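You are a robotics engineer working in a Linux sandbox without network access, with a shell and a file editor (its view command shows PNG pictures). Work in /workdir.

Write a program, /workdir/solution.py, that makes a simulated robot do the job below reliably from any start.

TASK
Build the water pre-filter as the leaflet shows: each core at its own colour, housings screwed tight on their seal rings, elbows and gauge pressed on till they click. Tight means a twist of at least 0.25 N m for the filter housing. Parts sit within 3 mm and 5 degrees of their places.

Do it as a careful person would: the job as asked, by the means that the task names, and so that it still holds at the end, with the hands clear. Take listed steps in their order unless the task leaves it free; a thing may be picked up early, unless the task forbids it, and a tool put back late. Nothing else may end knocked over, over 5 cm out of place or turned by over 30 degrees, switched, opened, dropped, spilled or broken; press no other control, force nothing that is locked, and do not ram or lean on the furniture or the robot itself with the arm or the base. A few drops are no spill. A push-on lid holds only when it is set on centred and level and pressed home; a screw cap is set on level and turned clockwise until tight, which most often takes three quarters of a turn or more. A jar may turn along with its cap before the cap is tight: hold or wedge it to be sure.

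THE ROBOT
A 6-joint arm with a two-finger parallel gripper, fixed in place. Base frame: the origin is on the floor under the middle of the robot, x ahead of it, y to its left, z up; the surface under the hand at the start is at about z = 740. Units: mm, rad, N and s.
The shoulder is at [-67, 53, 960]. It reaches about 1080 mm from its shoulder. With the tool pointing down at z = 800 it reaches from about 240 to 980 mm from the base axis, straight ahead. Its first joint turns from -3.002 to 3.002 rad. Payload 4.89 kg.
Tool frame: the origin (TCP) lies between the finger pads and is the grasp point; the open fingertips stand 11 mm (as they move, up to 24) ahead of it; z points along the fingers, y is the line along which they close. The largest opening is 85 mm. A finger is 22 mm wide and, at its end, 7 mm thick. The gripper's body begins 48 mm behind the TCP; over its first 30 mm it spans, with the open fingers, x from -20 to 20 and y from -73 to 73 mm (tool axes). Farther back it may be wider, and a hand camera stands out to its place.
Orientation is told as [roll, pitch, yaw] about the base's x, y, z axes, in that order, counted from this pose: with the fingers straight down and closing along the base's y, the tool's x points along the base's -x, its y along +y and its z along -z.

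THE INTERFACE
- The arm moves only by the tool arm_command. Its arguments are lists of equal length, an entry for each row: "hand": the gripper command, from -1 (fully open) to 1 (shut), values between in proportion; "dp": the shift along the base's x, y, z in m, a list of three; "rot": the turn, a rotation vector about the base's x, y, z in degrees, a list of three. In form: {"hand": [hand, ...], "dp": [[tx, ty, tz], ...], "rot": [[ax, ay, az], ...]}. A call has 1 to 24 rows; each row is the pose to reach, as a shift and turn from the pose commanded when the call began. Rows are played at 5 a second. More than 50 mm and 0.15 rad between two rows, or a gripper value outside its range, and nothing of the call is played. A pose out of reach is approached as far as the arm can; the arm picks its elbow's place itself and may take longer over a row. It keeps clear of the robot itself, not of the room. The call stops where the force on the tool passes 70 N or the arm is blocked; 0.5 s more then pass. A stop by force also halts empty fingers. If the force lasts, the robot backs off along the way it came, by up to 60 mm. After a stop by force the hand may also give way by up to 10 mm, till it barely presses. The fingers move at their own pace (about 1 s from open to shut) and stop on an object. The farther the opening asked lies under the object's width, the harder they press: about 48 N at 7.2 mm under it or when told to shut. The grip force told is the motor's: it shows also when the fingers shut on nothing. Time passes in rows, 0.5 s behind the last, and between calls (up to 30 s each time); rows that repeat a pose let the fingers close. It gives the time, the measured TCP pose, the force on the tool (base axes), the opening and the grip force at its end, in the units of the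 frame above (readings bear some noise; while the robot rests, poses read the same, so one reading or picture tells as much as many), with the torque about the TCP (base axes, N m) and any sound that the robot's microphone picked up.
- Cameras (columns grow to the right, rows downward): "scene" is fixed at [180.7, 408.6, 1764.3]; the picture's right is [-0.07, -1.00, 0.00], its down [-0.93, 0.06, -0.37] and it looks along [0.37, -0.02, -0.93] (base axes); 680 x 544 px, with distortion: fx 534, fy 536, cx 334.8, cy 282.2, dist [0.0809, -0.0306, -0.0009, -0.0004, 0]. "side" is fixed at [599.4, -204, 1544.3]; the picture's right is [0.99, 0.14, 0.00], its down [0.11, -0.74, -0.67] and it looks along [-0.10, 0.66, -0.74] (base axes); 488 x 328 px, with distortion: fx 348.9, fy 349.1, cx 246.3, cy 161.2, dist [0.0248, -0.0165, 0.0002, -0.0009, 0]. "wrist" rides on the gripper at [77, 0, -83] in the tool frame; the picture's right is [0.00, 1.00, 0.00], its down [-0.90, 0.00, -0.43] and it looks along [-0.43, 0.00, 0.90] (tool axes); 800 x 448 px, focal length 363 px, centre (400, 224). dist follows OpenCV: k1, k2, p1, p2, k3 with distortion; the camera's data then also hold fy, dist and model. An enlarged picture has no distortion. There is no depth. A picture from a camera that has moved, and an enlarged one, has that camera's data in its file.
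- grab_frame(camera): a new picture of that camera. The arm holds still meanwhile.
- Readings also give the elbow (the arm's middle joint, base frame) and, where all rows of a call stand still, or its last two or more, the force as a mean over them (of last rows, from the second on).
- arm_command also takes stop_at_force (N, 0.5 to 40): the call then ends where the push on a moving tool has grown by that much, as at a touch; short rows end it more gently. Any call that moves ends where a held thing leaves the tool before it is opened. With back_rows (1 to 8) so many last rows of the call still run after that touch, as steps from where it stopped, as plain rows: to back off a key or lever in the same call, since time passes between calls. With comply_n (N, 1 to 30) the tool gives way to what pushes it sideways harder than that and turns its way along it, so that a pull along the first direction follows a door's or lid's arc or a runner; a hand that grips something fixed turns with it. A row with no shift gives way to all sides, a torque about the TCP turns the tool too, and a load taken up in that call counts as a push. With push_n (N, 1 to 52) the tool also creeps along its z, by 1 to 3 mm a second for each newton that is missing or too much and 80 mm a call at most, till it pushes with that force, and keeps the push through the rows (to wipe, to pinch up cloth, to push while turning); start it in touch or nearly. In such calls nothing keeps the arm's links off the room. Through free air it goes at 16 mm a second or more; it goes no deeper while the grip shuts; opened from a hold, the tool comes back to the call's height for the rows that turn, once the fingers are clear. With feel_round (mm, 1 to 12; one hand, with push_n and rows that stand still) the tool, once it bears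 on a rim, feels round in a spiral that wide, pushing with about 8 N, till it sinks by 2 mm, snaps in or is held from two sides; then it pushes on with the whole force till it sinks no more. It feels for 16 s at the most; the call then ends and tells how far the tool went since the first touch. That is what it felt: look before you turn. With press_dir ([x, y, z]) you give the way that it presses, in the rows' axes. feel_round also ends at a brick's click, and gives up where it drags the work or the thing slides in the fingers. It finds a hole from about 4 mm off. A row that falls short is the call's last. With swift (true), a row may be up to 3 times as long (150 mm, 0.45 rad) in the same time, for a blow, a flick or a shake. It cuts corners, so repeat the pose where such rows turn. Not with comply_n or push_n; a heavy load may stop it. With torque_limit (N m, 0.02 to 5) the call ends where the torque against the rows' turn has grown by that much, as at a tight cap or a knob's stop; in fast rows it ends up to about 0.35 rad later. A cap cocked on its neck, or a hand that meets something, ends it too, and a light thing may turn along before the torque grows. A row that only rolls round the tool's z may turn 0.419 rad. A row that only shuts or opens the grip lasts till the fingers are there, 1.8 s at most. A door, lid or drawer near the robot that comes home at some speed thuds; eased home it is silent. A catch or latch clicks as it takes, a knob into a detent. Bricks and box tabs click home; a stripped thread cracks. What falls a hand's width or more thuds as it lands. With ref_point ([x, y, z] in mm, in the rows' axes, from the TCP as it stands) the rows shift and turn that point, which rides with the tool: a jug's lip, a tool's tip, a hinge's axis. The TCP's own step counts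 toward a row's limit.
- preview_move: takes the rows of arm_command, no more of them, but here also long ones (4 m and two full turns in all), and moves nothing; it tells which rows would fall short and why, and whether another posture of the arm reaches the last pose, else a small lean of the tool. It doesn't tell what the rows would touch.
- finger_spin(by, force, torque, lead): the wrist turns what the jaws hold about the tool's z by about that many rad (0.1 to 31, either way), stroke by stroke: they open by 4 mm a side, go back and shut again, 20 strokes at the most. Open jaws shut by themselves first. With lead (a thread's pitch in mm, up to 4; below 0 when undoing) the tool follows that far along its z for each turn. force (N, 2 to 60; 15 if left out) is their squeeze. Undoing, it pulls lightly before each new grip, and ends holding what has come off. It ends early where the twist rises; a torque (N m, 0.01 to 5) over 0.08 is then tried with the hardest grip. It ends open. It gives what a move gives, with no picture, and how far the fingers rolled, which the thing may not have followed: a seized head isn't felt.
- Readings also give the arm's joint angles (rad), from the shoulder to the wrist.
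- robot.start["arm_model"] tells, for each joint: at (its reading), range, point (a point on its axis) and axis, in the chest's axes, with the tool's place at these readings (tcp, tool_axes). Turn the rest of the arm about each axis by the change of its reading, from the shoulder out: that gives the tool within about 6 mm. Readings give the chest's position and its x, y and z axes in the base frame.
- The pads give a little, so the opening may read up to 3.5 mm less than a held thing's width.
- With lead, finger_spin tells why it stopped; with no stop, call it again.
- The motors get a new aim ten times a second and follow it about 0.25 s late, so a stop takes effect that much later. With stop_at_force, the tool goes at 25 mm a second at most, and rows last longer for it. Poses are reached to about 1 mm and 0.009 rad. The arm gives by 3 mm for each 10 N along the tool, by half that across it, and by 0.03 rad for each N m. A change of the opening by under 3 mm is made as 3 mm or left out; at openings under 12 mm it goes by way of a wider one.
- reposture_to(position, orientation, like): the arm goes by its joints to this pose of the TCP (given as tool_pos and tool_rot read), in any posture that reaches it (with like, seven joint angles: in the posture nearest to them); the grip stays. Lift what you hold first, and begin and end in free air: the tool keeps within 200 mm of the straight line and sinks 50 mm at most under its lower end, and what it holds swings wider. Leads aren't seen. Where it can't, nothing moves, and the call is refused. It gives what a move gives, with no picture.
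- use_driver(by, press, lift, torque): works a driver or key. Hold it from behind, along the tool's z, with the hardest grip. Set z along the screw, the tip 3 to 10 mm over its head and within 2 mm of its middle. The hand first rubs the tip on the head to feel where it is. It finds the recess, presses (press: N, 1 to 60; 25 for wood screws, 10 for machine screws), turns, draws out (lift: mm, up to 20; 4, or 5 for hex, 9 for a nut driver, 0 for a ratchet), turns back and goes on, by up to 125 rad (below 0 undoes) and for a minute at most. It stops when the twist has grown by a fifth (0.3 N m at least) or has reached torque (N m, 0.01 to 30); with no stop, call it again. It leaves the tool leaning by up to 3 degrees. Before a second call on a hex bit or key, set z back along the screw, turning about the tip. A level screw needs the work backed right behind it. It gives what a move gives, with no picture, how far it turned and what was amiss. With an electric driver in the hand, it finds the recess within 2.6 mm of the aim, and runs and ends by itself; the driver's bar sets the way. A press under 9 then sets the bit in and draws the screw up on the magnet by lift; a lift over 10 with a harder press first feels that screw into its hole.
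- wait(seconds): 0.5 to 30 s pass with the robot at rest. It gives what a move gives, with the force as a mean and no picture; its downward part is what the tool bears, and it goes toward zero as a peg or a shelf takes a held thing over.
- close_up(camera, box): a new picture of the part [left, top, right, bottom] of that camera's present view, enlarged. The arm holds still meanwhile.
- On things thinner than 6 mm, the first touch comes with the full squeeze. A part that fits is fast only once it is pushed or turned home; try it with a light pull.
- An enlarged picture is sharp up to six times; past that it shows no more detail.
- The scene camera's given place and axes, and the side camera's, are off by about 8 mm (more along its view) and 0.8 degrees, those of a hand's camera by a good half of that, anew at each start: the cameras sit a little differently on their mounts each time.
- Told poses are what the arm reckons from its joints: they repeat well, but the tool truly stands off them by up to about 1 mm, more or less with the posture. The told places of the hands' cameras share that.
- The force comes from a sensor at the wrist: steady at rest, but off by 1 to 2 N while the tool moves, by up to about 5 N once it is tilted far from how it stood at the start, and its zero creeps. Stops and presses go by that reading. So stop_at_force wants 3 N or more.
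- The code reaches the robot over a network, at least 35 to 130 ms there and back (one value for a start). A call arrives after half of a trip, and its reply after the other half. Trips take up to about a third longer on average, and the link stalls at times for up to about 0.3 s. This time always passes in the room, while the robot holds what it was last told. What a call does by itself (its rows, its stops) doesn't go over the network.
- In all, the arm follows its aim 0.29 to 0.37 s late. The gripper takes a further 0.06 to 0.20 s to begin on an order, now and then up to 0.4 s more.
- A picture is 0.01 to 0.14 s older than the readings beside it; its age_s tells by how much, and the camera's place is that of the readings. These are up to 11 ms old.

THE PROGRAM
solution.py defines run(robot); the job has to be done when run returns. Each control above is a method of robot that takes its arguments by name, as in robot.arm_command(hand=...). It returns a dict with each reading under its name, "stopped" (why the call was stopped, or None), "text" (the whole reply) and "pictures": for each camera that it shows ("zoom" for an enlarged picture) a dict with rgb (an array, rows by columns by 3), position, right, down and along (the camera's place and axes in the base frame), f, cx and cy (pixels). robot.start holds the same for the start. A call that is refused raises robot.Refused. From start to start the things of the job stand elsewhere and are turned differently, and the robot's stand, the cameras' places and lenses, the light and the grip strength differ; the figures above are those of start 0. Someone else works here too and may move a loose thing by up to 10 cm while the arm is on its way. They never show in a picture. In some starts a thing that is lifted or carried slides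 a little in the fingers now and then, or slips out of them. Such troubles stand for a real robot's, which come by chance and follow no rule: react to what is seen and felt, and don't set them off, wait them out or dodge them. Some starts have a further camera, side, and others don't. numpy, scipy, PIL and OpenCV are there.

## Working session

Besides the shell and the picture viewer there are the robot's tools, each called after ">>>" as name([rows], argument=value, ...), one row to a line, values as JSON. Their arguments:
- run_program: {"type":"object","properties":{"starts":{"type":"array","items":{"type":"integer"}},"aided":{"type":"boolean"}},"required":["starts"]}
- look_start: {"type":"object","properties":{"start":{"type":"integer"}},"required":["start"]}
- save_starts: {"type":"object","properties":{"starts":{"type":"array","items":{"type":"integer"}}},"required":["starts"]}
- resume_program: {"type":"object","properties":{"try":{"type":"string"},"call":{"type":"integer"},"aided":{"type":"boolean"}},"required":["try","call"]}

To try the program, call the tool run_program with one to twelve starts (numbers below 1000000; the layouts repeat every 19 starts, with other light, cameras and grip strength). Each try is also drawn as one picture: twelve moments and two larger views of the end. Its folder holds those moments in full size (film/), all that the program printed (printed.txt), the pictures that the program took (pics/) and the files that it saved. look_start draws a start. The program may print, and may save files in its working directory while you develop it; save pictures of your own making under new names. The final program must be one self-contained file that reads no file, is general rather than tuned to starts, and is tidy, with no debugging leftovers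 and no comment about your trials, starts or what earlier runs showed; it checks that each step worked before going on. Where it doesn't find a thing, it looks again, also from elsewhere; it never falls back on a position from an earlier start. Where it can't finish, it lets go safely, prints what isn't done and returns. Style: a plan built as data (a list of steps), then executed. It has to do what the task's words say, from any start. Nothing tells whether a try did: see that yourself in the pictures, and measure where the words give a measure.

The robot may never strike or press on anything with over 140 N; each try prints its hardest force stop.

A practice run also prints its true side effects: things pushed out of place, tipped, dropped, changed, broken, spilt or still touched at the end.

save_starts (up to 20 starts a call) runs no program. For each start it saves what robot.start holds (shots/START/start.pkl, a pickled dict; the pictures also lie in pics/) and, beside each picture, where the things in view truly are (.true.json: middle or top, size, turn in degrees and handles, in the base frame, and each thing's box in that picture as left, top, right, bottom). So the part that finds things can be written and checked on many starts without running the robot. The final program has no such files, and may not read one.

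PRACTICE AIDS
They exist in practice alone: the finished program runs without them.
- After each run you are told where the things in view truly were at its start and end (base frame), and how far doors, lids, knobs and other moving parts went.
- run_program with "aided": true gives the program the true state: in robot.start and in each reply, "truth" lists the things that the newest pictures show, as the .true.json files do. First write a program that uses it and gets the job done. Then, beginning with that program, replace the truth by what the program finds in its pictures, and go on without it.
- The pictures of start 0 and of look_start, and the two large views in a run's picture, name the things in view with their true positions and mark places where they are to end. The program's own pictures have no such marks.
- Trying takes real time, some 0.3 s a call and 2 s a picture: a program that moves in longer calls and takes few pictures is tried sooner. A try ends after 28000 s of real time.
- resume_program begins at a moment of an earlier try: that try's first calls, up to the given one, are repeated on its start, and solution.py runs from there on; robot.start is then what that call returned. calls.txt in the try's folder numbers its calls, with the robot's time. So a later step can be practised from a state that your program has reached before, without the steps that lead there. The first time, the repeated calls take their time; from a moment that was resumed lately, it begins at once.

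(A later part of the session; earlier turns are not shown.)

```bash
cd /workdir; ls; ls src dev; wc -l src/*; cat src/a_head.py src/b_shapes.py
```

```text
__pycache__
dev
pics
runs
shots
solution.py
src
src_019
src_025
src_026
src_032
start0
v
dev:
base.py
build.sh
dg.sh
dims.py
lg.sh
lib.py
m1.py
m2.py
m3.py
m4.py
m5.py
m6.py
mont.py
ov.py
sub.py
t1.py
t10.py
t11.py
t12.py
t13.py
t14.py
t15.py
t16.py
t17.py
t18.py
t19.py
t2.py
t3.py
t4.py
t5.py
t6.py
t7.py
t8.py
t9.py
tk.py
x16.py
x_a.py
x_b.py
x_c.py
x_d.py
x_data.py
x_dbg.py
x_r.py

src:
a_head.py
b_shapes.py
c_vision.py
d_arm.py
e_cell.py
f_job.py
g_plan.py
   96 src/a_head.py
   78 src/b_shapes.py
  286 src/c_vision.py
  205 src/d_arm.py
  148 src/e_cell.py
  484 src/f_job.py
   33 src/g_plan.py
 1330 total
"""Builds the water pre-filter: rings, cores, housings, elbows and gauge go onto the manifold.

Lengths are in mm, angles in degrees, forces in N and twists in N m. Every part is found by
fitting its outline to camera pictures: on its tray, again in the fingers, and at last in its place.
"""
import copy
import math
from dataclasses import dataclass, field, replace
from functools import cached_property

import cv2
import numpy as np
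from scipy.ndimage import maximum_filter
from scipy.optimize import least_squares
from scipy.spatial.transform import Rotation

TABLE = 740.0
UP = np.array([0.0, 0.0, 1.0])


class Trouble(Exception):
    """A step did not work."""


def wrap(angle):
    return (angle + 180.0) % 360.0 - 180.0


def heading(yaw):
    return np.array([math.cos(math.radians(yaw)), math.sin(math.radians(yaw)), 0.0])


def azimuth(point):
    return math.degrees(math.atan2(point[1], point[0]))


def about_z(yaw):
    return Rotation.from_euler("z", yaw, degrees=True)


def at_height(point, z):
    return np.array([point[0], point[1], z], float)


def apart(a, b):
    """The level distance between two points."""
    return math.hypot(a[0] - b[0], a[1] - b[1])


@dataclass
class Pose:
    pos: np.ndarray
    rot: Rotation

    def __call__(self, points):
        return self.rot.apply(np.array(points, float)) + self.pos

    def __mul__(self, other):
        return Pose(self(other.pos), self.rot * other.rot)

    def inverse(self):
        return Pose(-self.rot.inv().apply(self.pos), self.rot.inv())

    def moved(self, change, pivot=(0, 0, 0)):
        """Shifted by change[:3] and turned by change[3:] about a point of its own."""
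        rot = Rotation.from_rotvec(change[3:6], degrees=True) * self.rot
        return Pose(self(pivot) + change[:3] - rot.apply(np.array(pivot, float)), rot)

    def raised(self, by):
        return Pose(self.pos + by * UP, self.rot)

    def at(self, z):
        return Pose(at_height(self.pos, z), self.rot)

    @property
    def axis(self):
        return self.rot.apply(UP)

    @property
    def yaw(self):
        """The turn about the vertical that, followed by the lean, gives the orientation."""
        _, _, z, w = self.rot.as_quat()
        return wrap(2 * math.degrees(math.atan2(z, w)))

    @property
    def lean(self):
        return self.rot * about_z(-self.yaw)

    @property
    def tilt(self):
        return math.degrees(self.lean.magnitude())


def upright(pos, yaw=0.0):
    return Pose(np.array(pos, float), about_z(yaw))


# ---------------------------------------------------------------------------- shapes

# The colour that rises from the inside of an edge to its outside, as weights of red, green, blue.
ANY, UNSURE = (0.0, 0.0, 0.0), (np.nan,) * 3
BLUER, LESS_BLUE, LESS_RED = (-1.0, 0.0, 1.0), (1.5, 0.0, -1.5), (-1.0, 1.0, 0.0)
LIGHTER, DARKER = (0.33, 0.33, 0.33), (-0.33, -0.33, -0.33)


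def circle(radius, z, x=0.0, y=0.0, count=48):
    angles = np.arange(count) * 2 * np.pi / count
    return np.column_stack([x + radius * np.cos(angles), y + radius * np.sin(angles), np.full(count, z)])


def lathe(profile, x=0.0, y=0.0):
    """The points of a turned solid, from pairs of radius and height."""
    return np.vstack([circle(radius, z, x, y) for radius, z in profile])


def box(xs, ys, zs):
    return np.array([(x, y, z) for x in xs for y in ys for z in zs], float)


@dataclass
class Shape:
    """Convex solids and flat marks, each as (points, colour change at its edge)."""
    solids: list
    marks: list = field(default_factory=list)
    spacing: float = 1.5
    rough: "Shape" = None   # a plainer, round shape by which it is found first

    @cached_property
    def points(self):
        return np.vstack([points for points, _ in self.solids + self.marks])

    @property
    def height(self):
        return self.points[:, 2].max()

    @property
    def middle(self):
        return UP * self.height / 2

    def placed(self, pose):
        return [pose(points) for points, _ in self.solids]


BOSSES = {"white": -82.0, "orange": 0.0, "black": 82.0}
NIPPLES = {"IN": (-143.0, 0.0), "OUT": (143.0, 0.0), "GAUGE": (-138.0, -46.0)}
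LABEL_Y, DECK = -49.0, 22.0
RING_SEAT, HOUSING_SEAT, BOSS_TOP, SPIGOT_TOP = 34.0, 39.0, 48.0, 68.0
NIPPLE_SEAT, NIPPLE_TOP = 28.0, 42.0

MANIFOLD = Shape(
    [(lathe(profile, x, y), BLUER) for x, y in NIPPLES.values()
     for profile in ([(11, 22), (11, 27), (10, 28)], [(4.7, 28), (4.7, 41.3), (4.0, 42)])],
    [(box((x - 25, x + 25), (LABEL_Y - 11, LABEL_Y + 11), [DECK]), BLUER) for x in BOSSES.values()], 2.0)
THREAD = lathe([(23.2, 34), (23.2, 48)])
BOSS_SOLIDS = [points + [x, 0, 0] for x in BOSSES.values()
               for points in (lathe([(33, 22), (33, 32)]), THREAD, lathe([(5.8, 48), (5.8, 68)]))]
RING = Shape([(lathe([(27.3, 0), (28.1, 1.3), (28.1, 4.1), (27.3, 5.4)]), LESS_RED)])
CORE = Shape([(lathe([(17.2, 0), (17.9, 0.7), (17.9, 3.2)]), ANY),
              (lathe([(17.4, 3.2), (17.4, 81)]), ANY),
              (lathe([(17.9, 81), (17.9, 84.1), (17.2, 84.8)]), ANY)], [(circle(6.6, 84), LIGHTER)])
HOUSING = Shape([(lathe([(29, 0), (29, 16)]), LESS_BLUE),
                 (lathe([(26.8, 16), (27.1, 95.5), (24.9, 100)]), LESS_BLUE)], spacing=2.0)
COLLET = lathe([(8.1, 0), (8.8, 0.7), (8.8, 3.4)])
ELBOW = Shape([(COLLET, ANY),
               (lathe([(9, 3.4), (9.8, 4.2), (9.8, 14.8), (9, 16.3)]), ANY),
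               (lathe([(9, 14.8), (9, 30.2), (8.25, 32.4), (7.4, 33.4)]), ANY),
               (lathe([(8.5, 0), (8.5, 18), (7.8, 18.75)])[:, [0, 2, 1]] + 25 * UP, ANY),
               (lathe([(6.8, 18.75), (6.8, 21.3), (6.1, 22)])[:, [0, 2, 1]] + 25 * UP, ANY)], spacing=0.8)
TICKS = [about_z(90 + 27 * i).apply(box((12.5, 15.7), (-0.4, 0.4), [36])) for i in range(-5, 5)]
NEEDLE = about_z(-135).apply(box((3, 15.6), (-0.4, 0.4), [36]))
GAUGE = Shape([(COLLET, ANY), (lathe([(9, 3.4), (9.8, 4.2), (9.8, 20.6)]), ANY),
               (lathe([(18.9, 20.6), (18.9, 34)]), ANY), (lathe([(19.9, 33), (19.9, 36)]), UNSURE)],
              [(mark, LIGHTER) for mark in TICKS + [NEEDLE, circle(1.75, 36)]], 0.5,
              Shape([], [(circle(17.5, 36), DARKER), (circle(1.75, 36), LIGHTER)]))
```

```bash
cd /workdir; cat src/c_vision.py src/d_arm.py
```

```text
# ---------------------------------------------------------------------------- vision

class View:
    """A picture, the place of its camera, and the parts of it where things are known to be hidden."""

    def __init__(self, picture, mount=(0.0,) * 6):
        self.rgb = picture["rgb"].astype(np.float32)
        self.smooth = cv2.GaussianBlur(self.rgb, (0, 0), 0.8)
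        axes = np.column_stack([picture["right"], picture["down"], picture["along"]])
        self.told = Pose(np.array(picture["position"], float), Rotation.from_matrix(axes))
        self.focal = np.array([picture["f"], picture.get("fy", picture["f"])])
        self.centre = np.array([picture["cx"], picture["cy"]]) - 0.5
        self.dist = picture.get("dist")
        self.size = np.array(self.rgb.shape[1::-1])
        self.cover = np.zeros(self.rgb.shape[:2], np.uint8)
        self.set_mount(mount)

    def set_mount(self, mount):
        """Corrects the told place of the camera by a shift and a turn in its own axes."""
        camera = self.told * upright((0, 0, 0)).moved(np.array(mount))
        self.origin, self.axes = camera.pos, camera.rot.as_matrix()

    def project(self, points):
        local = (np.asarray(points, float) - self.origin) @ self.axes
        flat = local[..., :2] / np.maximum(local[..., 2:], 5.0)
        if self.dist is not None:
            r2 = np.minimum((flat ** 2).sum(-1, keepdims=True), 1.5)
            flat = flat * (1 + self.dist[0] * r2 + self.dist[1] * r2 ** 2)
        return flat * self.focal + self.centre

    def scale(self, point):
        """Pixels for each mm at a point."""
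        return self.focal[0] / max((point - self.origin) @ self.axes[:, 2], 5.0)

    def inside(self, pixels, margin=0.0):
        return ((pixels >= margin) & (pixels <= self.size - 1 - margin)).all(-1)

    def behind(self, solids):
        """The same view, in which some more solids hide things."""
        view = copy.copy(self)
        view.cover = self.cover.copy()
        for points in solids:
            hull = cv2.convexHull(np.clip(np.round(self.project(points)), -5000, 5000).astype(np.int32))
            cv2.fillConvexPoly(view.cover, hull, 1)
            cv2.polylines(view.cover, [hull], True, 1, 4)
        return view

    def relative_to(self, pose):
        """The same view, for points that are given in the frame of a pose."""
        view = copy.copy(self)
        view.origin, view.axes = pose.inverse()(self.origin), pose.rot.inv().as_matrix() @ self.axes
        return view

    def sees(self, pixels):
        cells = np.clip(np.round(pixels).astype(int), 0, self.size - 1)
        return self.inside(pixels, 2) & (self.cover[cells[..., 1], cells[..., 0]] == 0)

    def sample(self, pixels, image=None):
        flat = pixels.reshape(-1, pixels.shape[-2], 2).astype(np.float32)
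        image = self.smooth if image is None else image
        values = cv2.remap(image, flat, None, cv2.INTER_LINEAR, borderMode=cv2.BORDER_REPLICATE)
        return values.reshape(pixels.shape[:-1] + (3,))

    def colour(self, points):
        return np.median(self.sample(self.project(points)), axis=0)

    def plan(self, grid, z):
        """The picture laid flat onto a grid of level points at one height, and where it is valid."""
        pixels = self.project(grid + UP * z)
        return self.sample(pixels), self.sees(pixels)

    def grid(self, step):
        """Level points that cover what the picture shows of the table within the arm's reach."""
        corners = (box((0, self.size[0]), (0, self.size[1]), [0])[:, :2] - self.centre) / self.focal
        rays = np.column_stack([corners, np.ones(4)]) @ self.axes.T
        hits = self.origin + rays * (self.origin[2] - TABLE) / np.maximum(-rays[:, 2:], 0.3)
        low, high = np.clip(hits.min(0) - 60, -1100, 900), np.clip(hits.max(0) + 60, -900, 1100)
        xs, ys = np.meshgrid(np.arange(low[0], high[0], step), np.arange(low[1], high[1], step))
        return np.dstack([xs, ys, np.zeros_like(xs)])


def contour(shape, pose, view):
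    """The visible edge points of a shape, with their outward directions and colour changes."""
    step = max(shape.spacing * view.scale(pose(shape.middle)), 1.5)
    edges, hulls = [], []
    for points, cue in shape.solids + shape.marks:
        pixels = view.project(pose(points))
        order = cv2.convexHull(pixels.astype(np.float32), returnPoints=False)[:, 0]
        order = np.append(order, order[0])
        sides = np.diff(pixels[order], axis=0)
        lengths = np.maximum(np.linalg.norm(sides, axis=1), 1e-6)
        normals = sides[:, ::-1] * [1, -1] / lengths[:, None]
        along = np.append(0, np.cumsum(lengths))
        stops = np.linspace(0, along[-1], int(np.clip(along[-1] / step, 6, 400)), endpoint=False) + 0.01
        side = np.minimum(np.searchsorted(along, stops) - 1, len(sides) - 1)
        edge = np.column_stack([np.interp(stops, along, points[order, axis]) for axis in range(3)])
        edges.append(np.hstack([edge, normals[side], np.tile(cue, (len(edge), 1))]))
        hulls.append((normals, (normals * pixels[order[:-1]]).sum(1)))
    owners = np.repeat(np.arange(len(edges)), [len(edge) for edge in edges])
    edges = np.vstack(edges)
    pixels = view.project(pose(edges[:, :3]))
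    seen = view.sees(pixels) & np.isfinite(edges[:, 5])
    for index, (normals, offsets) in enumerate(hulls[:len(shape.solids)]):
        seen &= (owners == index) | (owners >= len(shape.solids)) | ((pixels @ normals.T - offsets).max(1) > 1)
    return edges[seen, :3], edges[seen, 3:5], edges[seen, 5:]


def contrast(inner, outer, cues):
    """How much the colour changes the expected way across an edge, relative to the light there."""
    change = outer - inner
    rise = np.where(cues.any(-1), (change * cues).sum(-1), np.linalg.norm(change, axis=-1) * 0.58)
    return rise / ((inner + outer).mean(-1) / 2 + 25)


def find_edges(view, pixels, normals, cues, reach):
    """The best edge along each normal, within a reach in pixels."""
    offsets = np.arange(-math.ceil(reach) - 2, math.ceil(reach) + 2.1, 0.5)
    values = view.sample(pixels[:, None] + normals[:, None] * offsets[:, None])
    rise = contrast(values[:, :-6], values[:, 6:], cues[:, None])
    linear = rise * ((values[:, :-6] + values[:, 6:]).mean(-1) / 2 + 25)
    offsets = offsets[4:-4]
    peaks = (linear[:, 1:-1] >= linear[:, :-2]) & (linear[:, 1:-1] > linear[:, 2:]) & (rise[:, 1:-1] > 0.05)
    merit = peaks * np.sqrt(np.clip(rise[:, 1:-1], 0, 0.5)) * np.exp(-0.5 * (offsets / reach) ** 2)
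    best, rows = merit.argmax(1), np.arange(len(pixels))
    before, peak, after = (linear[rows, best + i] for i in range(3))
    fine = np.clip(0.25 * (before - after) / np.minimum(before - 2 * peak + after, -1e-6), -0.5, 0.5)
    return pixels + normals * (offsets[best] + fine)[:, None], merit[rows, best] > 0


def slide(shape, pose, view, radius, yaws=(0.0,), lifts=(0.0,)):
    """The pose nearby, on a coarse grid, at which the outline meets most edges."""
    if shape.rough:
        pose, radius = slide(shape.rough, pose, view, radius), 2.0
    middle = pose(shape.middle)
    scale = view.scale(middle)
    step = max(radius / 14, 1.0 / scale, 0.4)
    image = cv2.GaussianBlur(view.rgb, (0, 0), max(0.5 * step * scale, 0.8))
    ticks = np.arange(-math.ceil(radius / step), math.ceil(radius / step) + 1) * step
    shifts = box(ticks, ticks, [0])
    moves = view.project(middle + shifts) - view.project(middle)
    best, best_merit = pose, 0.0
    for yaw in yaws:
        for lift in lifts:
            trial = pose.moved(np.array([0, 0, lift, 0, 0, yaw]))
            points, normals, cues = contour(replace(shape, spacing=2 * shape.spacing), trial, view)
            if len(points) < 8:
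                continue
            pixels, across = view.project(trial(points)) + moves[:, None], normals * step * scale
            rise = contrast(view.sample(pixels - across, image), view.sample(pixels + across, image), cues)
            merit = (np.tanh(np.maximum(rise, 0) / 0.25) * view.inside(pixels)).mean(1)
            if merit.max() > best_merit:
                best, best_merit = Pose(trial.pos + shifts[merit.argmax()], trial.rot), merit.max()
    return best


def fit(shape, pose, views, slack, reaches=(2.5, 1.2, 0.7, 0.7), mount=None):
    """Pulls a shape onto the edges in some views; slack is how far its six coordinates may stray.

    Returns the pose and the share of the outline that lies on edges. A mount, if given, is fitted too.
    """
    slack = np.array(slack, float)
    if mount is not None:
        slack = np.append(slack, [10, 10, 10, 1, 1, 1])
    change, support, pivot = np.zeros(len(slack)), 0.0, shape.middle
    first_mount = None if mount is None else mount.copy()

    def misses(scaled):
        placed = pose.moved(scaled * slack, pivot)
        if mount is not None:
            mount[:] = first_mount + (scaled * slack)[6:]
            for view in views:
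                view.set_mount(mount)
        return np.concatenate([((view.project(placed(points)) - edges) * normals).sum(1) / unit
                               for view, points, normals, edges, unit in matches])

    def costs(scaled):
        miss = misses(scaled)
        return np.append(np.sign(miss) * np.sqrt(np.log1p(miss ** 2)) * 0.5, scaled)

    for reach in reaches:
        placed, matches, total = pose.moved(change * slack, pivot), [], 0
        for view in views:
            points, normals, cues = contour(shape, placed, view)
            if len(points) == 0:
                continue
            pixel_reach = max(reach * view.scale(placed(points).mean(0)), 1.5)
            edges, good = find_edges(view, view.project(placed(points)), normals, cues, pixel_reach)
            matches.append((view, points[good], normals[good], edges[good], pixel_reach / 3))
            total += len(points)
        if sum(len(match[1]) for match in matches) < 12:
            return pose, 0.0
        matches = [match for match in matches if len(match[1])]
        change = least_squares(costs, change, method="lm", xtol=1e-4, ftol=1e-4, max_nfev=150).x
        support = (np.abs(misses(change)) < 2).sum() / max(total, 30)
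    return pose.moved(change * slack, pivot), support


def whiteness(rgb):
    return np.log(rgb.min(-1) + 10)


def blueness(rgb):
    return (rgb[..., 2] - rgb[..., 0]) / (rgb[..., 2] + rgb[..., 0] + 20)


def warmth(rgb):
    return (rgb[..., 1] - rgb[..., 2]) / (rgb[..., 1] + rgb[..., 2] + 20)


def redness(rgb):
    """The red of the seal rings, spread a little so that a leaning one still covers a circle."""
    red = (rgb[..., 0] - rgb[..., 1]) / (rgb[..., 0] + rgb[..., 1] + 20) - warmth(rgb)
    return maximum_filter(np.clip(red, 0, 0.3), 3)


def tint(rgb):
    """The blue of clear plastic; the deep blue of the manifold does not count."""
    blue = blueness(rgb)
    return np.where(blue > 0.35, -1, blue)


def find_manifold(views, last=None):
    """The rough pose of the manifold in the view that shows it best, or None. It is turned much like the last."""
    yaws = range(0, 360, 5) if last is None else last.yaw + np.arange(-60, 61, 5)
    merit, pose = max((likeliest_manifold(view, yaws) for view in views), key=lambda found: found[0])
    return pose if merit > 0.35 else None


def likeliest_manifold(view, yaws):
    """The merit and the pose of the best match for the manifold's blue body and its three labels."""
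    step = 4.0
    grid = view.grid(step)
    rgb, valid = view.plan(grid, TABLE + DECK)
    blue = np.clip((blueness(rgb) - 0.18) / 0.12, 0, 1) * valid
    orange = np.clip((-blueness(rgb) - 0.35) / 0.15, 0, 1) * valid
    deck_light = np.median(rgb[blue > 0.9].max(-1)) if (blue > 0.9).any() else 255
    light = np.clip(np.log((rgb.max(-1) + 10) / (deck_light + 10)), -0.5, 0.3) * (1 - blue) * valid
    ticks = np.arange(-50, 51) * step
    cells = np.dstack(np.meshgrid(ticks, ticks) + (np.zeros((101, 101)),)).reshape(-1, 3)
    best = (0.0, None)
    for yaw in yaws:
        x, y, _ = about_z(-yaw).apply(cells).T.reshape(3, 101, 101)
        labels = [(abs(x - at) < 23) & (abs(y - LABEL_Y) < 10) for at in BOSSES.values()]
        body = (abs(x) < 156) & (abs(y + 11) < 50) & ~np.any(labels, axis=0)
        rim = (abs(x) < 185) & (abs(y + 11) < 85) & ~((abs(x) < 165) & (abs(y + 11) < 65))
        white, middle, black, body, rim = (mask / mask.sum() for mask in labels + [body, rim])
        merit = sum(cv2.filter2D(image.astype(np.float32), -1, kernel.astype(np.float32),
                                 borderType=cv2.BORDER_CONSTANT) for image, kernel in
                    [(blue, body - rim - 0.1 * (white + middle + black)), (orange, 0.2 * middle),
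                     (light, 0.25 * (white - black))])
        if merit.max() > best[0]:
            best = (merit.max(), upright(grid.reshape(-1, 3)[merit.argmax()] + UP * TABLE, yaw))
    return best


def spots(view, signature, count):
    """Likely places of a part, best first: where its colour stands out from the surroundings.

    A signature lists the colour, circles (radius, height) on the part, groups of circles off it
    with the share of each group that must be clear, and the least contrast.
    """
    channel, on, offs, least = signature
    step = 2.0
    grid = view.grid(step)
    plans = {}

    def probes(circles):
        found = []
        for radius, z in circles:
            if z not in plans:
                rgb, valid = view.plan(grid, TABLE + z)
                plans[z] = np.where(valid, cv2.blur(channel(rgb), (2, 2)), np.nan)
            shifts = np.round(circle(radius, 0, count=12)[:, 1::-1] / step).astype(int)
            found += [np.roll(plans[z], shift, axis=(0, 1)) for shift in shifts]
        return np.array(found)

    def ranked(values, share):
        return np.sort(values, axis=0)[int(share * (len(values) - 1))]

    merit = ranked(np.nan_to_num(probes(on), nan=-9), 0.2)
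    merit -= np.max([ranked(np.nan_to_num(probes(circles), nan=9), share) for circles, share in offs], axis=0)
    merit = cv2.GaussianBlur(np.maximum(merit, 0), (0, 0), 0.8)
    peaks = (merit == maximum_filter(merit, 15)) & (merit > least)
    return list(grid[peaks][np.argsort(-merit[peaks])[:count]])


# ---------------------------------------------------------------------------- arm

# A hand pose is unturned when the fingers point down and close along y; the camera then sits at -x.
CAMERA = np.array([-77.0, 0.0, 83.0])
FULL_OPENING = 85.0
WRIST_RANGE = 171.0
ARM_SPAN, WRIST_LINK, HAND_LENGTH = 815.0, 100.0, 242.0
CREEP = 0.4
GIVE = 0.4


def hand_pose(pos, yaw, pitch=0.0):
    return Pose(np.array(pos, float), Rotation.from_euler("yz", [pitch, yaw], degrees=True))


def tip_length(opening):
    """How far the fingertips stand ahead of the grasp point."""
    return float(np.interp(opening, [7, 28, 40, 56, 70, 85], [24.1, 23.4, 22.2, 19.7, 16.3, 11.0]))


def finger_solids(opening):
    """Convex solids around the pads and their links, in the hand's frame."""
    half, tip = opening / 2, -tip_length(opening)
    parts = [box((-11, 11), (half, half + 7.5), (tip, tip + 38)),
             box((-8, 8), (half + 7, half + 13.5), (tip + 6, tip + 45)),
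             np.vstack([box((-14, 14), (half + 2, half + 18), [tip + 38]), box((-20, 20), (8, half + 36), [50])])]
    return [points * [1, side, 1] for points in parts for side in (-1, 1)]


class Arm:
    """Moves the hand and keeps the latest readings."""

    def __init__(self, robot):
        self.robot = robot
        model = robot.start["arm_model"]
        self.pivot = np.array(model["point"][0]) + robot.start["chest position"]
        self.offset = np.dot(np.subtract(model["tcp"], model["point"][0]), model["axis"][1])
        self.read(robot.start)
        self.aim = self.pose
        self.width = min(self.opening, FULL_OPENING)
        self.clicked = False

    def call(self, control, **arguments):
        """Uses one of the robot's controls, and listens for a click meanwhile."""
        try:
            reply = getattr(self.robot, control)(**arguments)
        except self.robot.Refused as refusal:
            raise Trouble(f"{control} was refused: {refusal}") from refusal
        self.clicked |= any(sound in str(reply.get("heard")) for sound in ("snap", "click"))
        return reply

    def read(self, reply):
        self.reply = reply
        self.pose = Pose(np.array(reply["tool_pos"], float), Rotation.from_euler("xyz", reply["tool_rot"]))
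        self.force = np.array(reply.get("mean force") or reply["ft_force"], float)
        self.twist = reply["ft_torque"][2]
        self.opening = reply["opening"]
        self.squeeze = reply["grasp_force"]
        return reply

    def bearing(self, pos):
        """The hand's yaw at a place when the wrist is in the middle of its range."""
        x, y, _ = pos - self.pivot
        return math.degrees(math.atan2(y, x) - math.asin(self.offset / max(math.hypot(x, y), 200)))

    def wrist(self, pose):
        return wrap(pose.yaw - self.bearing(pose.pos))

    def reaches(self, pose):
        wrist = pose((0, 0, HAND_LENGTH))
        link = np.cross(heading(self.bearing(wrist) + 90), pose.axis)
        return np.linalg.norm(wrist - WRIST_LINK * link / np.linalg.norm(link) - self.pivot) < ARM_SPAN

    def within_reach(self, pose):
        """The pose, with the hand leaning back towards the robot as far as is needed to reach it."""
        back = Rotation.from_rotvec(-heading(self.bearing(pose.pos) + 90), degrees=True)
        while not self.reaches(pose) and pose.tilt < 35:
            pose = Pose(pose.pos, back * pose.rot)
        return pose

    def play(self, poses, **options):
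        """Plays poses as rows and keeps track of the commanded pose. True if the call was stopped."""
        start = self.aim
        reply = self.read(self.call(
            "arm_command", hand=[1 - 2 * self.width / FULL_OPENING] * len(poses),
            dp=[((pose.pos - start.pos) / 1000).tolist() for pose in poses],
            rot=[(pose.rot * start.rot.inv()).as_rotvec(degrees=True).tolist() for pose in poses], **options))
        self.aim = poses[-1]
        stopped = bool(reply["stopped"]) or "out of reach" in reply["text"]
        if reply["stopped"] and "row's line" in reply["text"]:
            way = poses[-1].pos - poses[0].pos if len(poses) > 1 else poses[0].pos - start.pos
            short = np.dot(self.aim.pos - self.pose.pos, way) / max(np.dot(way, way), 1e-6)
            self.aim = Pose(self.aim.pos - short * way, self.aim.rot)
        elif stopped:
            self.aim = self.pose
        return stopped

    def path(self, goal, step, turn=7.0):
        """Poses on an eased straight line to the goal, along which the wrist stays in its range."""
        start = self.aim
        bearings = [self.bearing(pose.pos) for pose in (start, goal)]
        ends = np.array([[*pose.pos, self.wrist(pose), *about_z(-bearing).apply(pose.lean.as_rotvec(degrees=True))]
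                         for pose, bearing in zip((start, goal), bearings)])
        way = ends[1] - ends[0]
        swing = abs(way[3] + wrap(bearings[1] - bearings[0])) + np.linalg.norm(way[4:])
        count = math.ceil(max(np.linalg.norm(way[:3]) / step, swing / turn, 1))
        paces = np.array([1 / 3, 2 / 3] + [1] * (count - 1) + [2 / 3, 1 / 3] if count > 1 and step > 10 else [1] * count)
        poses = []
        for row in ends[0] + np.outer(np.cumsum(paces) / paces.sum(), way):
            lean = Rotation.from_rotvec(row[4:], degrees=True)
            poses.append(Pose(row[:3], about_z(self.bearing(row[:3])) * lean * about_z(row[3])))
        return poses

    def glide(self, goal, step, **options):
        """Goes straight towards a pose. True if it was stopped on the way."""
        poses = self.path(self.within_reach(goal), step)
        poses += poses[-1:] * 2 * (step > 5)
        return any(self.play(poses[i:i + 24], **options) for i in range(0, len(poses), 24))

    def arrived(self):
        miss = self.pose.inverse() * self.aim
        return np.linalg.norm(miss.pos) < 2 and miss.rot.magnitude() < 0.03

    def move(self, goal, step=36.0):
        """Goes to a pose through free air."""
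        for _ in range(3):
            if self.glide(goal, step):
                if "left the tool" not in self.reply["text"]:
                    break
            elif self.arrived() or not self.play([self.aim] * 3) and self.arrived():
                return
            self.aim = self.pose
        raise Trouble(f"the arm did not reach {goal.pos.round()}: {self.reply['stopped'] or 'it fell short'}")

    def rise(self, z, step=36.0):
        if self.aim.pos[2] < z - 0.5:
            self.move(self.aim.at(z), step)

    def travel(self, goal, z):
        """Goes to a pose by way of a safe height."""
        self.rise(z)
        self.move(goal.at(max(z, goal.pos[2])))
        if goal.pos[2] < z - 0.5:
            self.move(goal)

    def approach(self, goal):
        """Goes over a pose, then carefully down to it."""
        self.move(goal.at(max(self.aim.pos[2], goal.pos[2])))
        if self.aim.pos[2] > goal.pos[2] + 0.1 and self.glide(goal, 5.0, stop_at_force=5):
            raise Trouble("the hand met something on its way down")

    def lower(self, depth, step=CREEP, force=4.0):
        """Goes down by a depth unless something is felt. True if something was."""
        return depth > 0.05 and self.glide(self.aim.raised(-depth), step, stop_at_force=force)

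    def centre(self, goal, tolerance=0.4):
        """Brings the measured pose over a goal close by, keeping its height."""
        self.glide(goal.at(self.aim.pos[2]), 2.0)
        for _ in range(3):
            miss = at_height(goal.pos - self.pose.pos, 0)
            if np.linalg.norm(miss) < tolerance:
                break
            self.play([Pose(self.aim.pos + 0.7 * miss, self.aim.rot)] * 2)

    def turn(self, angles, **options):
        """Turns the hand clockwise, by one angle in each row. True if it was stopped."""
        return self.play([Pose(self.aim.pos, about_z(-angle) * self.aim.rot) for angle in np.cumsum(angles)], **options)

    def feel_round(self):
        """Feels for a hole under what the hand holds, with a light push."""
        self.play([self.aim] * 12, push_n=10, press_dir=[0, 0, -1], feel_round=3)
        self.relax()

    def press(self, force, travel):
        """Presses down ever harder, giving way sideways, until something clicks; then lets up."""
        floor = self.pose.pos[2] - travel
        for _ in range(20):
            if self.clicked or self.force[2] > force or self.pose.pos[2] < floor:
                break
            way = at_height(self.force * GIVE / 3, -2.5)
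            if self.play([Pose(self.aim.pos + share * way, self.aim.rot) for share in (0.3, 0.7, 1, 1, 1)]):
                break
        self.relax()

    def relax(self):
        """Takes back any downward push."""
        for _ in range(4):
            if self.force[2] > 1.5:
                self.play([self.aim.raised(GIVE * self.force[2] * share) for share in (0.5, 1, 1, 1)])
        self.aim = self.pose

    def ease_off(self, height):
        self.play([self.aim.raised(height)] * 2)

    def grip(self, width):
        self.width = float(np.clip(width, 0, FULL_OPENING))
        self.play([self.aim])

    def grips(self):
        return self.opening > 2.4 and self.squeeze > 3

    def fingers(self):
        return [self.pose(points) for points in finger_solids(self.opening)]
```

```bash
cd /workdir; cat src/e_cell.py
```

```text
# ---------------------------------------------------------------------------- looking

# How far a fitted pose may stray from what is expected: shifts along and turns about x, y, z.
LEVEL = (12, 12, 0.5, 0.1, 0.1, 5)
STANDING = (5, 5, 2, 0.5, 0.5, 10)
LEANING = (12, 12, 12, 10, 10, 10)


class Eyes:
    """Takes pictures, finds parts in them and keeps track of the manifold."""

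    def __init__(self, arm, picture):
        self.arm = arm
        self.lens = View(picture)
        self.camera = arm.pose.inverse() * self.lens.told
        self.mount = np.zeros(6)
        self.manifold = None
        self.mounted = []   # the solids of the parts that are on the manifold, in its frame

    def look(self, at=None):
        """A picture from the wrist, enlarged around some points if they are given."""
        if at is None:
            picture = self.arm.call("grab_frame", camera="wrist")["pictures"]["wrist"]
        else:
            self.lens.told = self.arm.pose * self.camera
            self.lens.set_mount(self.mount)
            pixels, size = self.lens.project(at), self.lens.size
            half = size / 2 * np.clip((np.ptp(pixels, axis=0) / size).max(), 0.17, 1)
            middle = np.clip((pixels.min(0) + pixels.max(0)) / 2, half, size - half)
            frame = [int(round(edge)) for edge in (*(middle - half), *(middle + half))]
            picture = self.arm.call("close_up", camera="wrist", box=frame)["pictures"]["zoom"]
        view = View(picture, self.mount)
        self.arm.pose = view.told * self.camera.inverse()
        return view.behind(self.arm.fingers())

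    def look_at(self, shape, pose, margin):
        points = pose(shape.points[::7])
        return self.look(np.vstack([points + shift for shift in circle(margin + 3, 0, count=4)]))

    def behind_mounted(self, view, manifold, bosses=BOSS_SOLIDS):
        return view.behind([manifold(points) for points in [*bosses, *self.mounted]])

    def match_manifold(self, view, guess, radius):
        """Updates the place of the manifold if it is seen near a guess."""
        view = self.behind_mounted(view, guess)
        place, support = fit(MANIFOLD, slide(MANIFOLD, guess, view, radius, (0, -2, 2, -4, 4)), [view], LEVEL)
        if support > 0.65:
            self.manifold = upright(at_height(place.pos, TABLE), place.yaw)
        return support > 0.65

    def follow_manifold(self, view):
        """Updates the place of the manifold if it is seen anywhere in a view."""
        return self.match_manifold(view, self.manifold, 5) or self.find_manifold_moved(view, 0)

    def find_manifold_moved(self, view, distance):
        """Updates the place of the manifold if it is seen at least some distance from where it was."""
        rough = find_manifold([view], self.manifold)
        moved = rough is not None and apart(rough.pos, self.manifold.pos) >= distance
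        return moved and self.match_manifold(view, rough, 14)

    def calibrate(self):
        """Finds how the wrist camera truly sits, from views of the manifold with the wrist turned."""
        views, places = [], []
        for wrist, x, z in ((-135, -60, 210), (-45, 60, 150), (45, 60, 210), (135, -60, 150)):
            middle = self.manifold((x, -35, DECK))
            yaw = self.arm.bearing(middle) + wrist
            ahead = -CAMERA[0] - 0.3 * (z + CAMERA[2] - DECK)
            self.arm.travel(hand_pose(at_height(middle + ahead * heading(yaw), TABLE + z), yaw), TABLE + z)
            view = self.look()
            rough = find_manifold([view])
            if rough is None:
                return False
            view = self.behind_mounted(view, rough)
            rough = slide(MANIFOLD, rough, view, 14, (-4, -2, 0, 2, 4), range(-18, 19, 6))
            place, support = fit(MANIFOLD, rough, [view], (12, 12, 12, 1, 1, 5), (5, 2.5, 1.2, 1))
            if support < 0.5:
                return False
            self.manifold = upright(at_height(place.pos, TABLE), place.yaw)
            views.append(view)
            places.append(place.pos)
        origin = self.manifold.pos
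        turns = np.vstack([np.hstack([np.eye(3)[:, :2], -view.axes]) for view in views])
        guess = np.linalg.lstsq(turns, (np.array(places) - origin).ravel(), rcond=None)[0]
        mount = self.mount + np.append(guess[2:], np.zeros(3))
        for view in views:
            view.set_mount(mount)
        start = upright(origin + at_height(guess, 0), self.manifold.yaw)
        place, support = fit(MANIFOLD, start, views, (12, 12, 0.01, 0.01, 0.01, 5), (4, 2, 1, 1), mount)
        if support > 0.8:
            self.mount, self.manifold = mount, place
        return support > 0.8

    def recognise(self, step, guess, radius, yaws=(0.0,)):
        """The pose of a step's part if it stands near a guess, else None."""
        kind = step.kind
        view = self.look_at(kind.shape, guess, radius)
        part, support = locate(kind, guess, view, radius, yaws)
        if support > kind.support and (step.colour is None or core_colour(view, part) == step.colour):
            return part
        return None

    def in_fingers(self, kind, held):
        """The pose of a held part in the hand's frame, or None if it is not seen. It may have slid or swung."""
        view = self.look_at(kind.shape, self.arm.pose * held, 10).relative_to(self.arm.pose)
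        best, support = fit(kind.shape, held, [view], (2, 2, 2, kind.sway, kind.sway, 6))
        needed = support + 0.15
        if support < kind.support + 0.2:
            yaws = range(-24, 25, 4) if kind.is_fitting else (0,)
            for swing in (0, -8, 8, -16, 16):
                swung = slide(kind.shape, hand_pose((0, 0, -3), 0, swing) * held, view, 12, yaws)
                other, other_support = fit(kind.shape, swung, [view], (6, 6, 6, 2 * kind.sway, 4, 6))
                if other_support > max(support, needed):
                    best, support = other, other_support
        return best if support > kind.support - 0.1 else None


def locate(kind, guess, view, radius, yaws):
    """The pose of a part near a guess, and the share of its outline that is seen."""
    if not kind.may_lean:
        return fit(kind.shape, slide(kind.shape, guess, view, radius, yaws), [view], STANDING)
    start = slide(kind.shape, guess, view, radius)
    best = fit(kind.shape, start, [view], LEANING, (5, 2.5, 1.2, 0.7, 0.7))
    for lean in circle(20, 0, count=6):
        if best[1] < 0.9:
            start = slide(kind.shape, upright(guess.pos).moved(np.append(np.zeros(3), lean)), view, radius + 8)
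            best = max(best, fit(kind.shape, start, [view], LEANING, (5, 2.5, 1.2, 0.7, 0.7)), key=lambda found: found[1])
    return best


def footing(view, ring, direction):
    """How well one side of a ring suits the fingers: bare ground beyond it, and the slats under it running across."""
    def standing_out(points):
        blue = blueness(view.sample(view.project(ring.pos + about_z(direction).apply(points))))
        return np.maximum(abs(blue - ground) - 0.04, 0).mean()

    ground = np.median(blueness(view.sample(view.project(ring.pos + circle(37, 0)))))
    slats = box((-16, -14, 14, 16), range(-15, 16, 3), [0])
    return standing_out(slats) - 4 * standing_out(box(range(32, 70, 2), range(-16, 17, 4), [0]))


def core_colour(view, core):
    """The colour of a core's side, judged against its white cap."""
    facing = azimuth(core.inverse()(view.origin))
    side = [17.4 * heading(facing + turn) + UP * z for turn in (-30, -10, 10, 30) for z in (25, 40, 55)]
    ratio = (view.colour(core(side)) + 5) / (view.colour(core(circle(12, 85))) + 5)
    return "orange" if ratio[2] < 0.55 * ratio[0] else "black" if ratio.mean() < 0.45 else "white"
```

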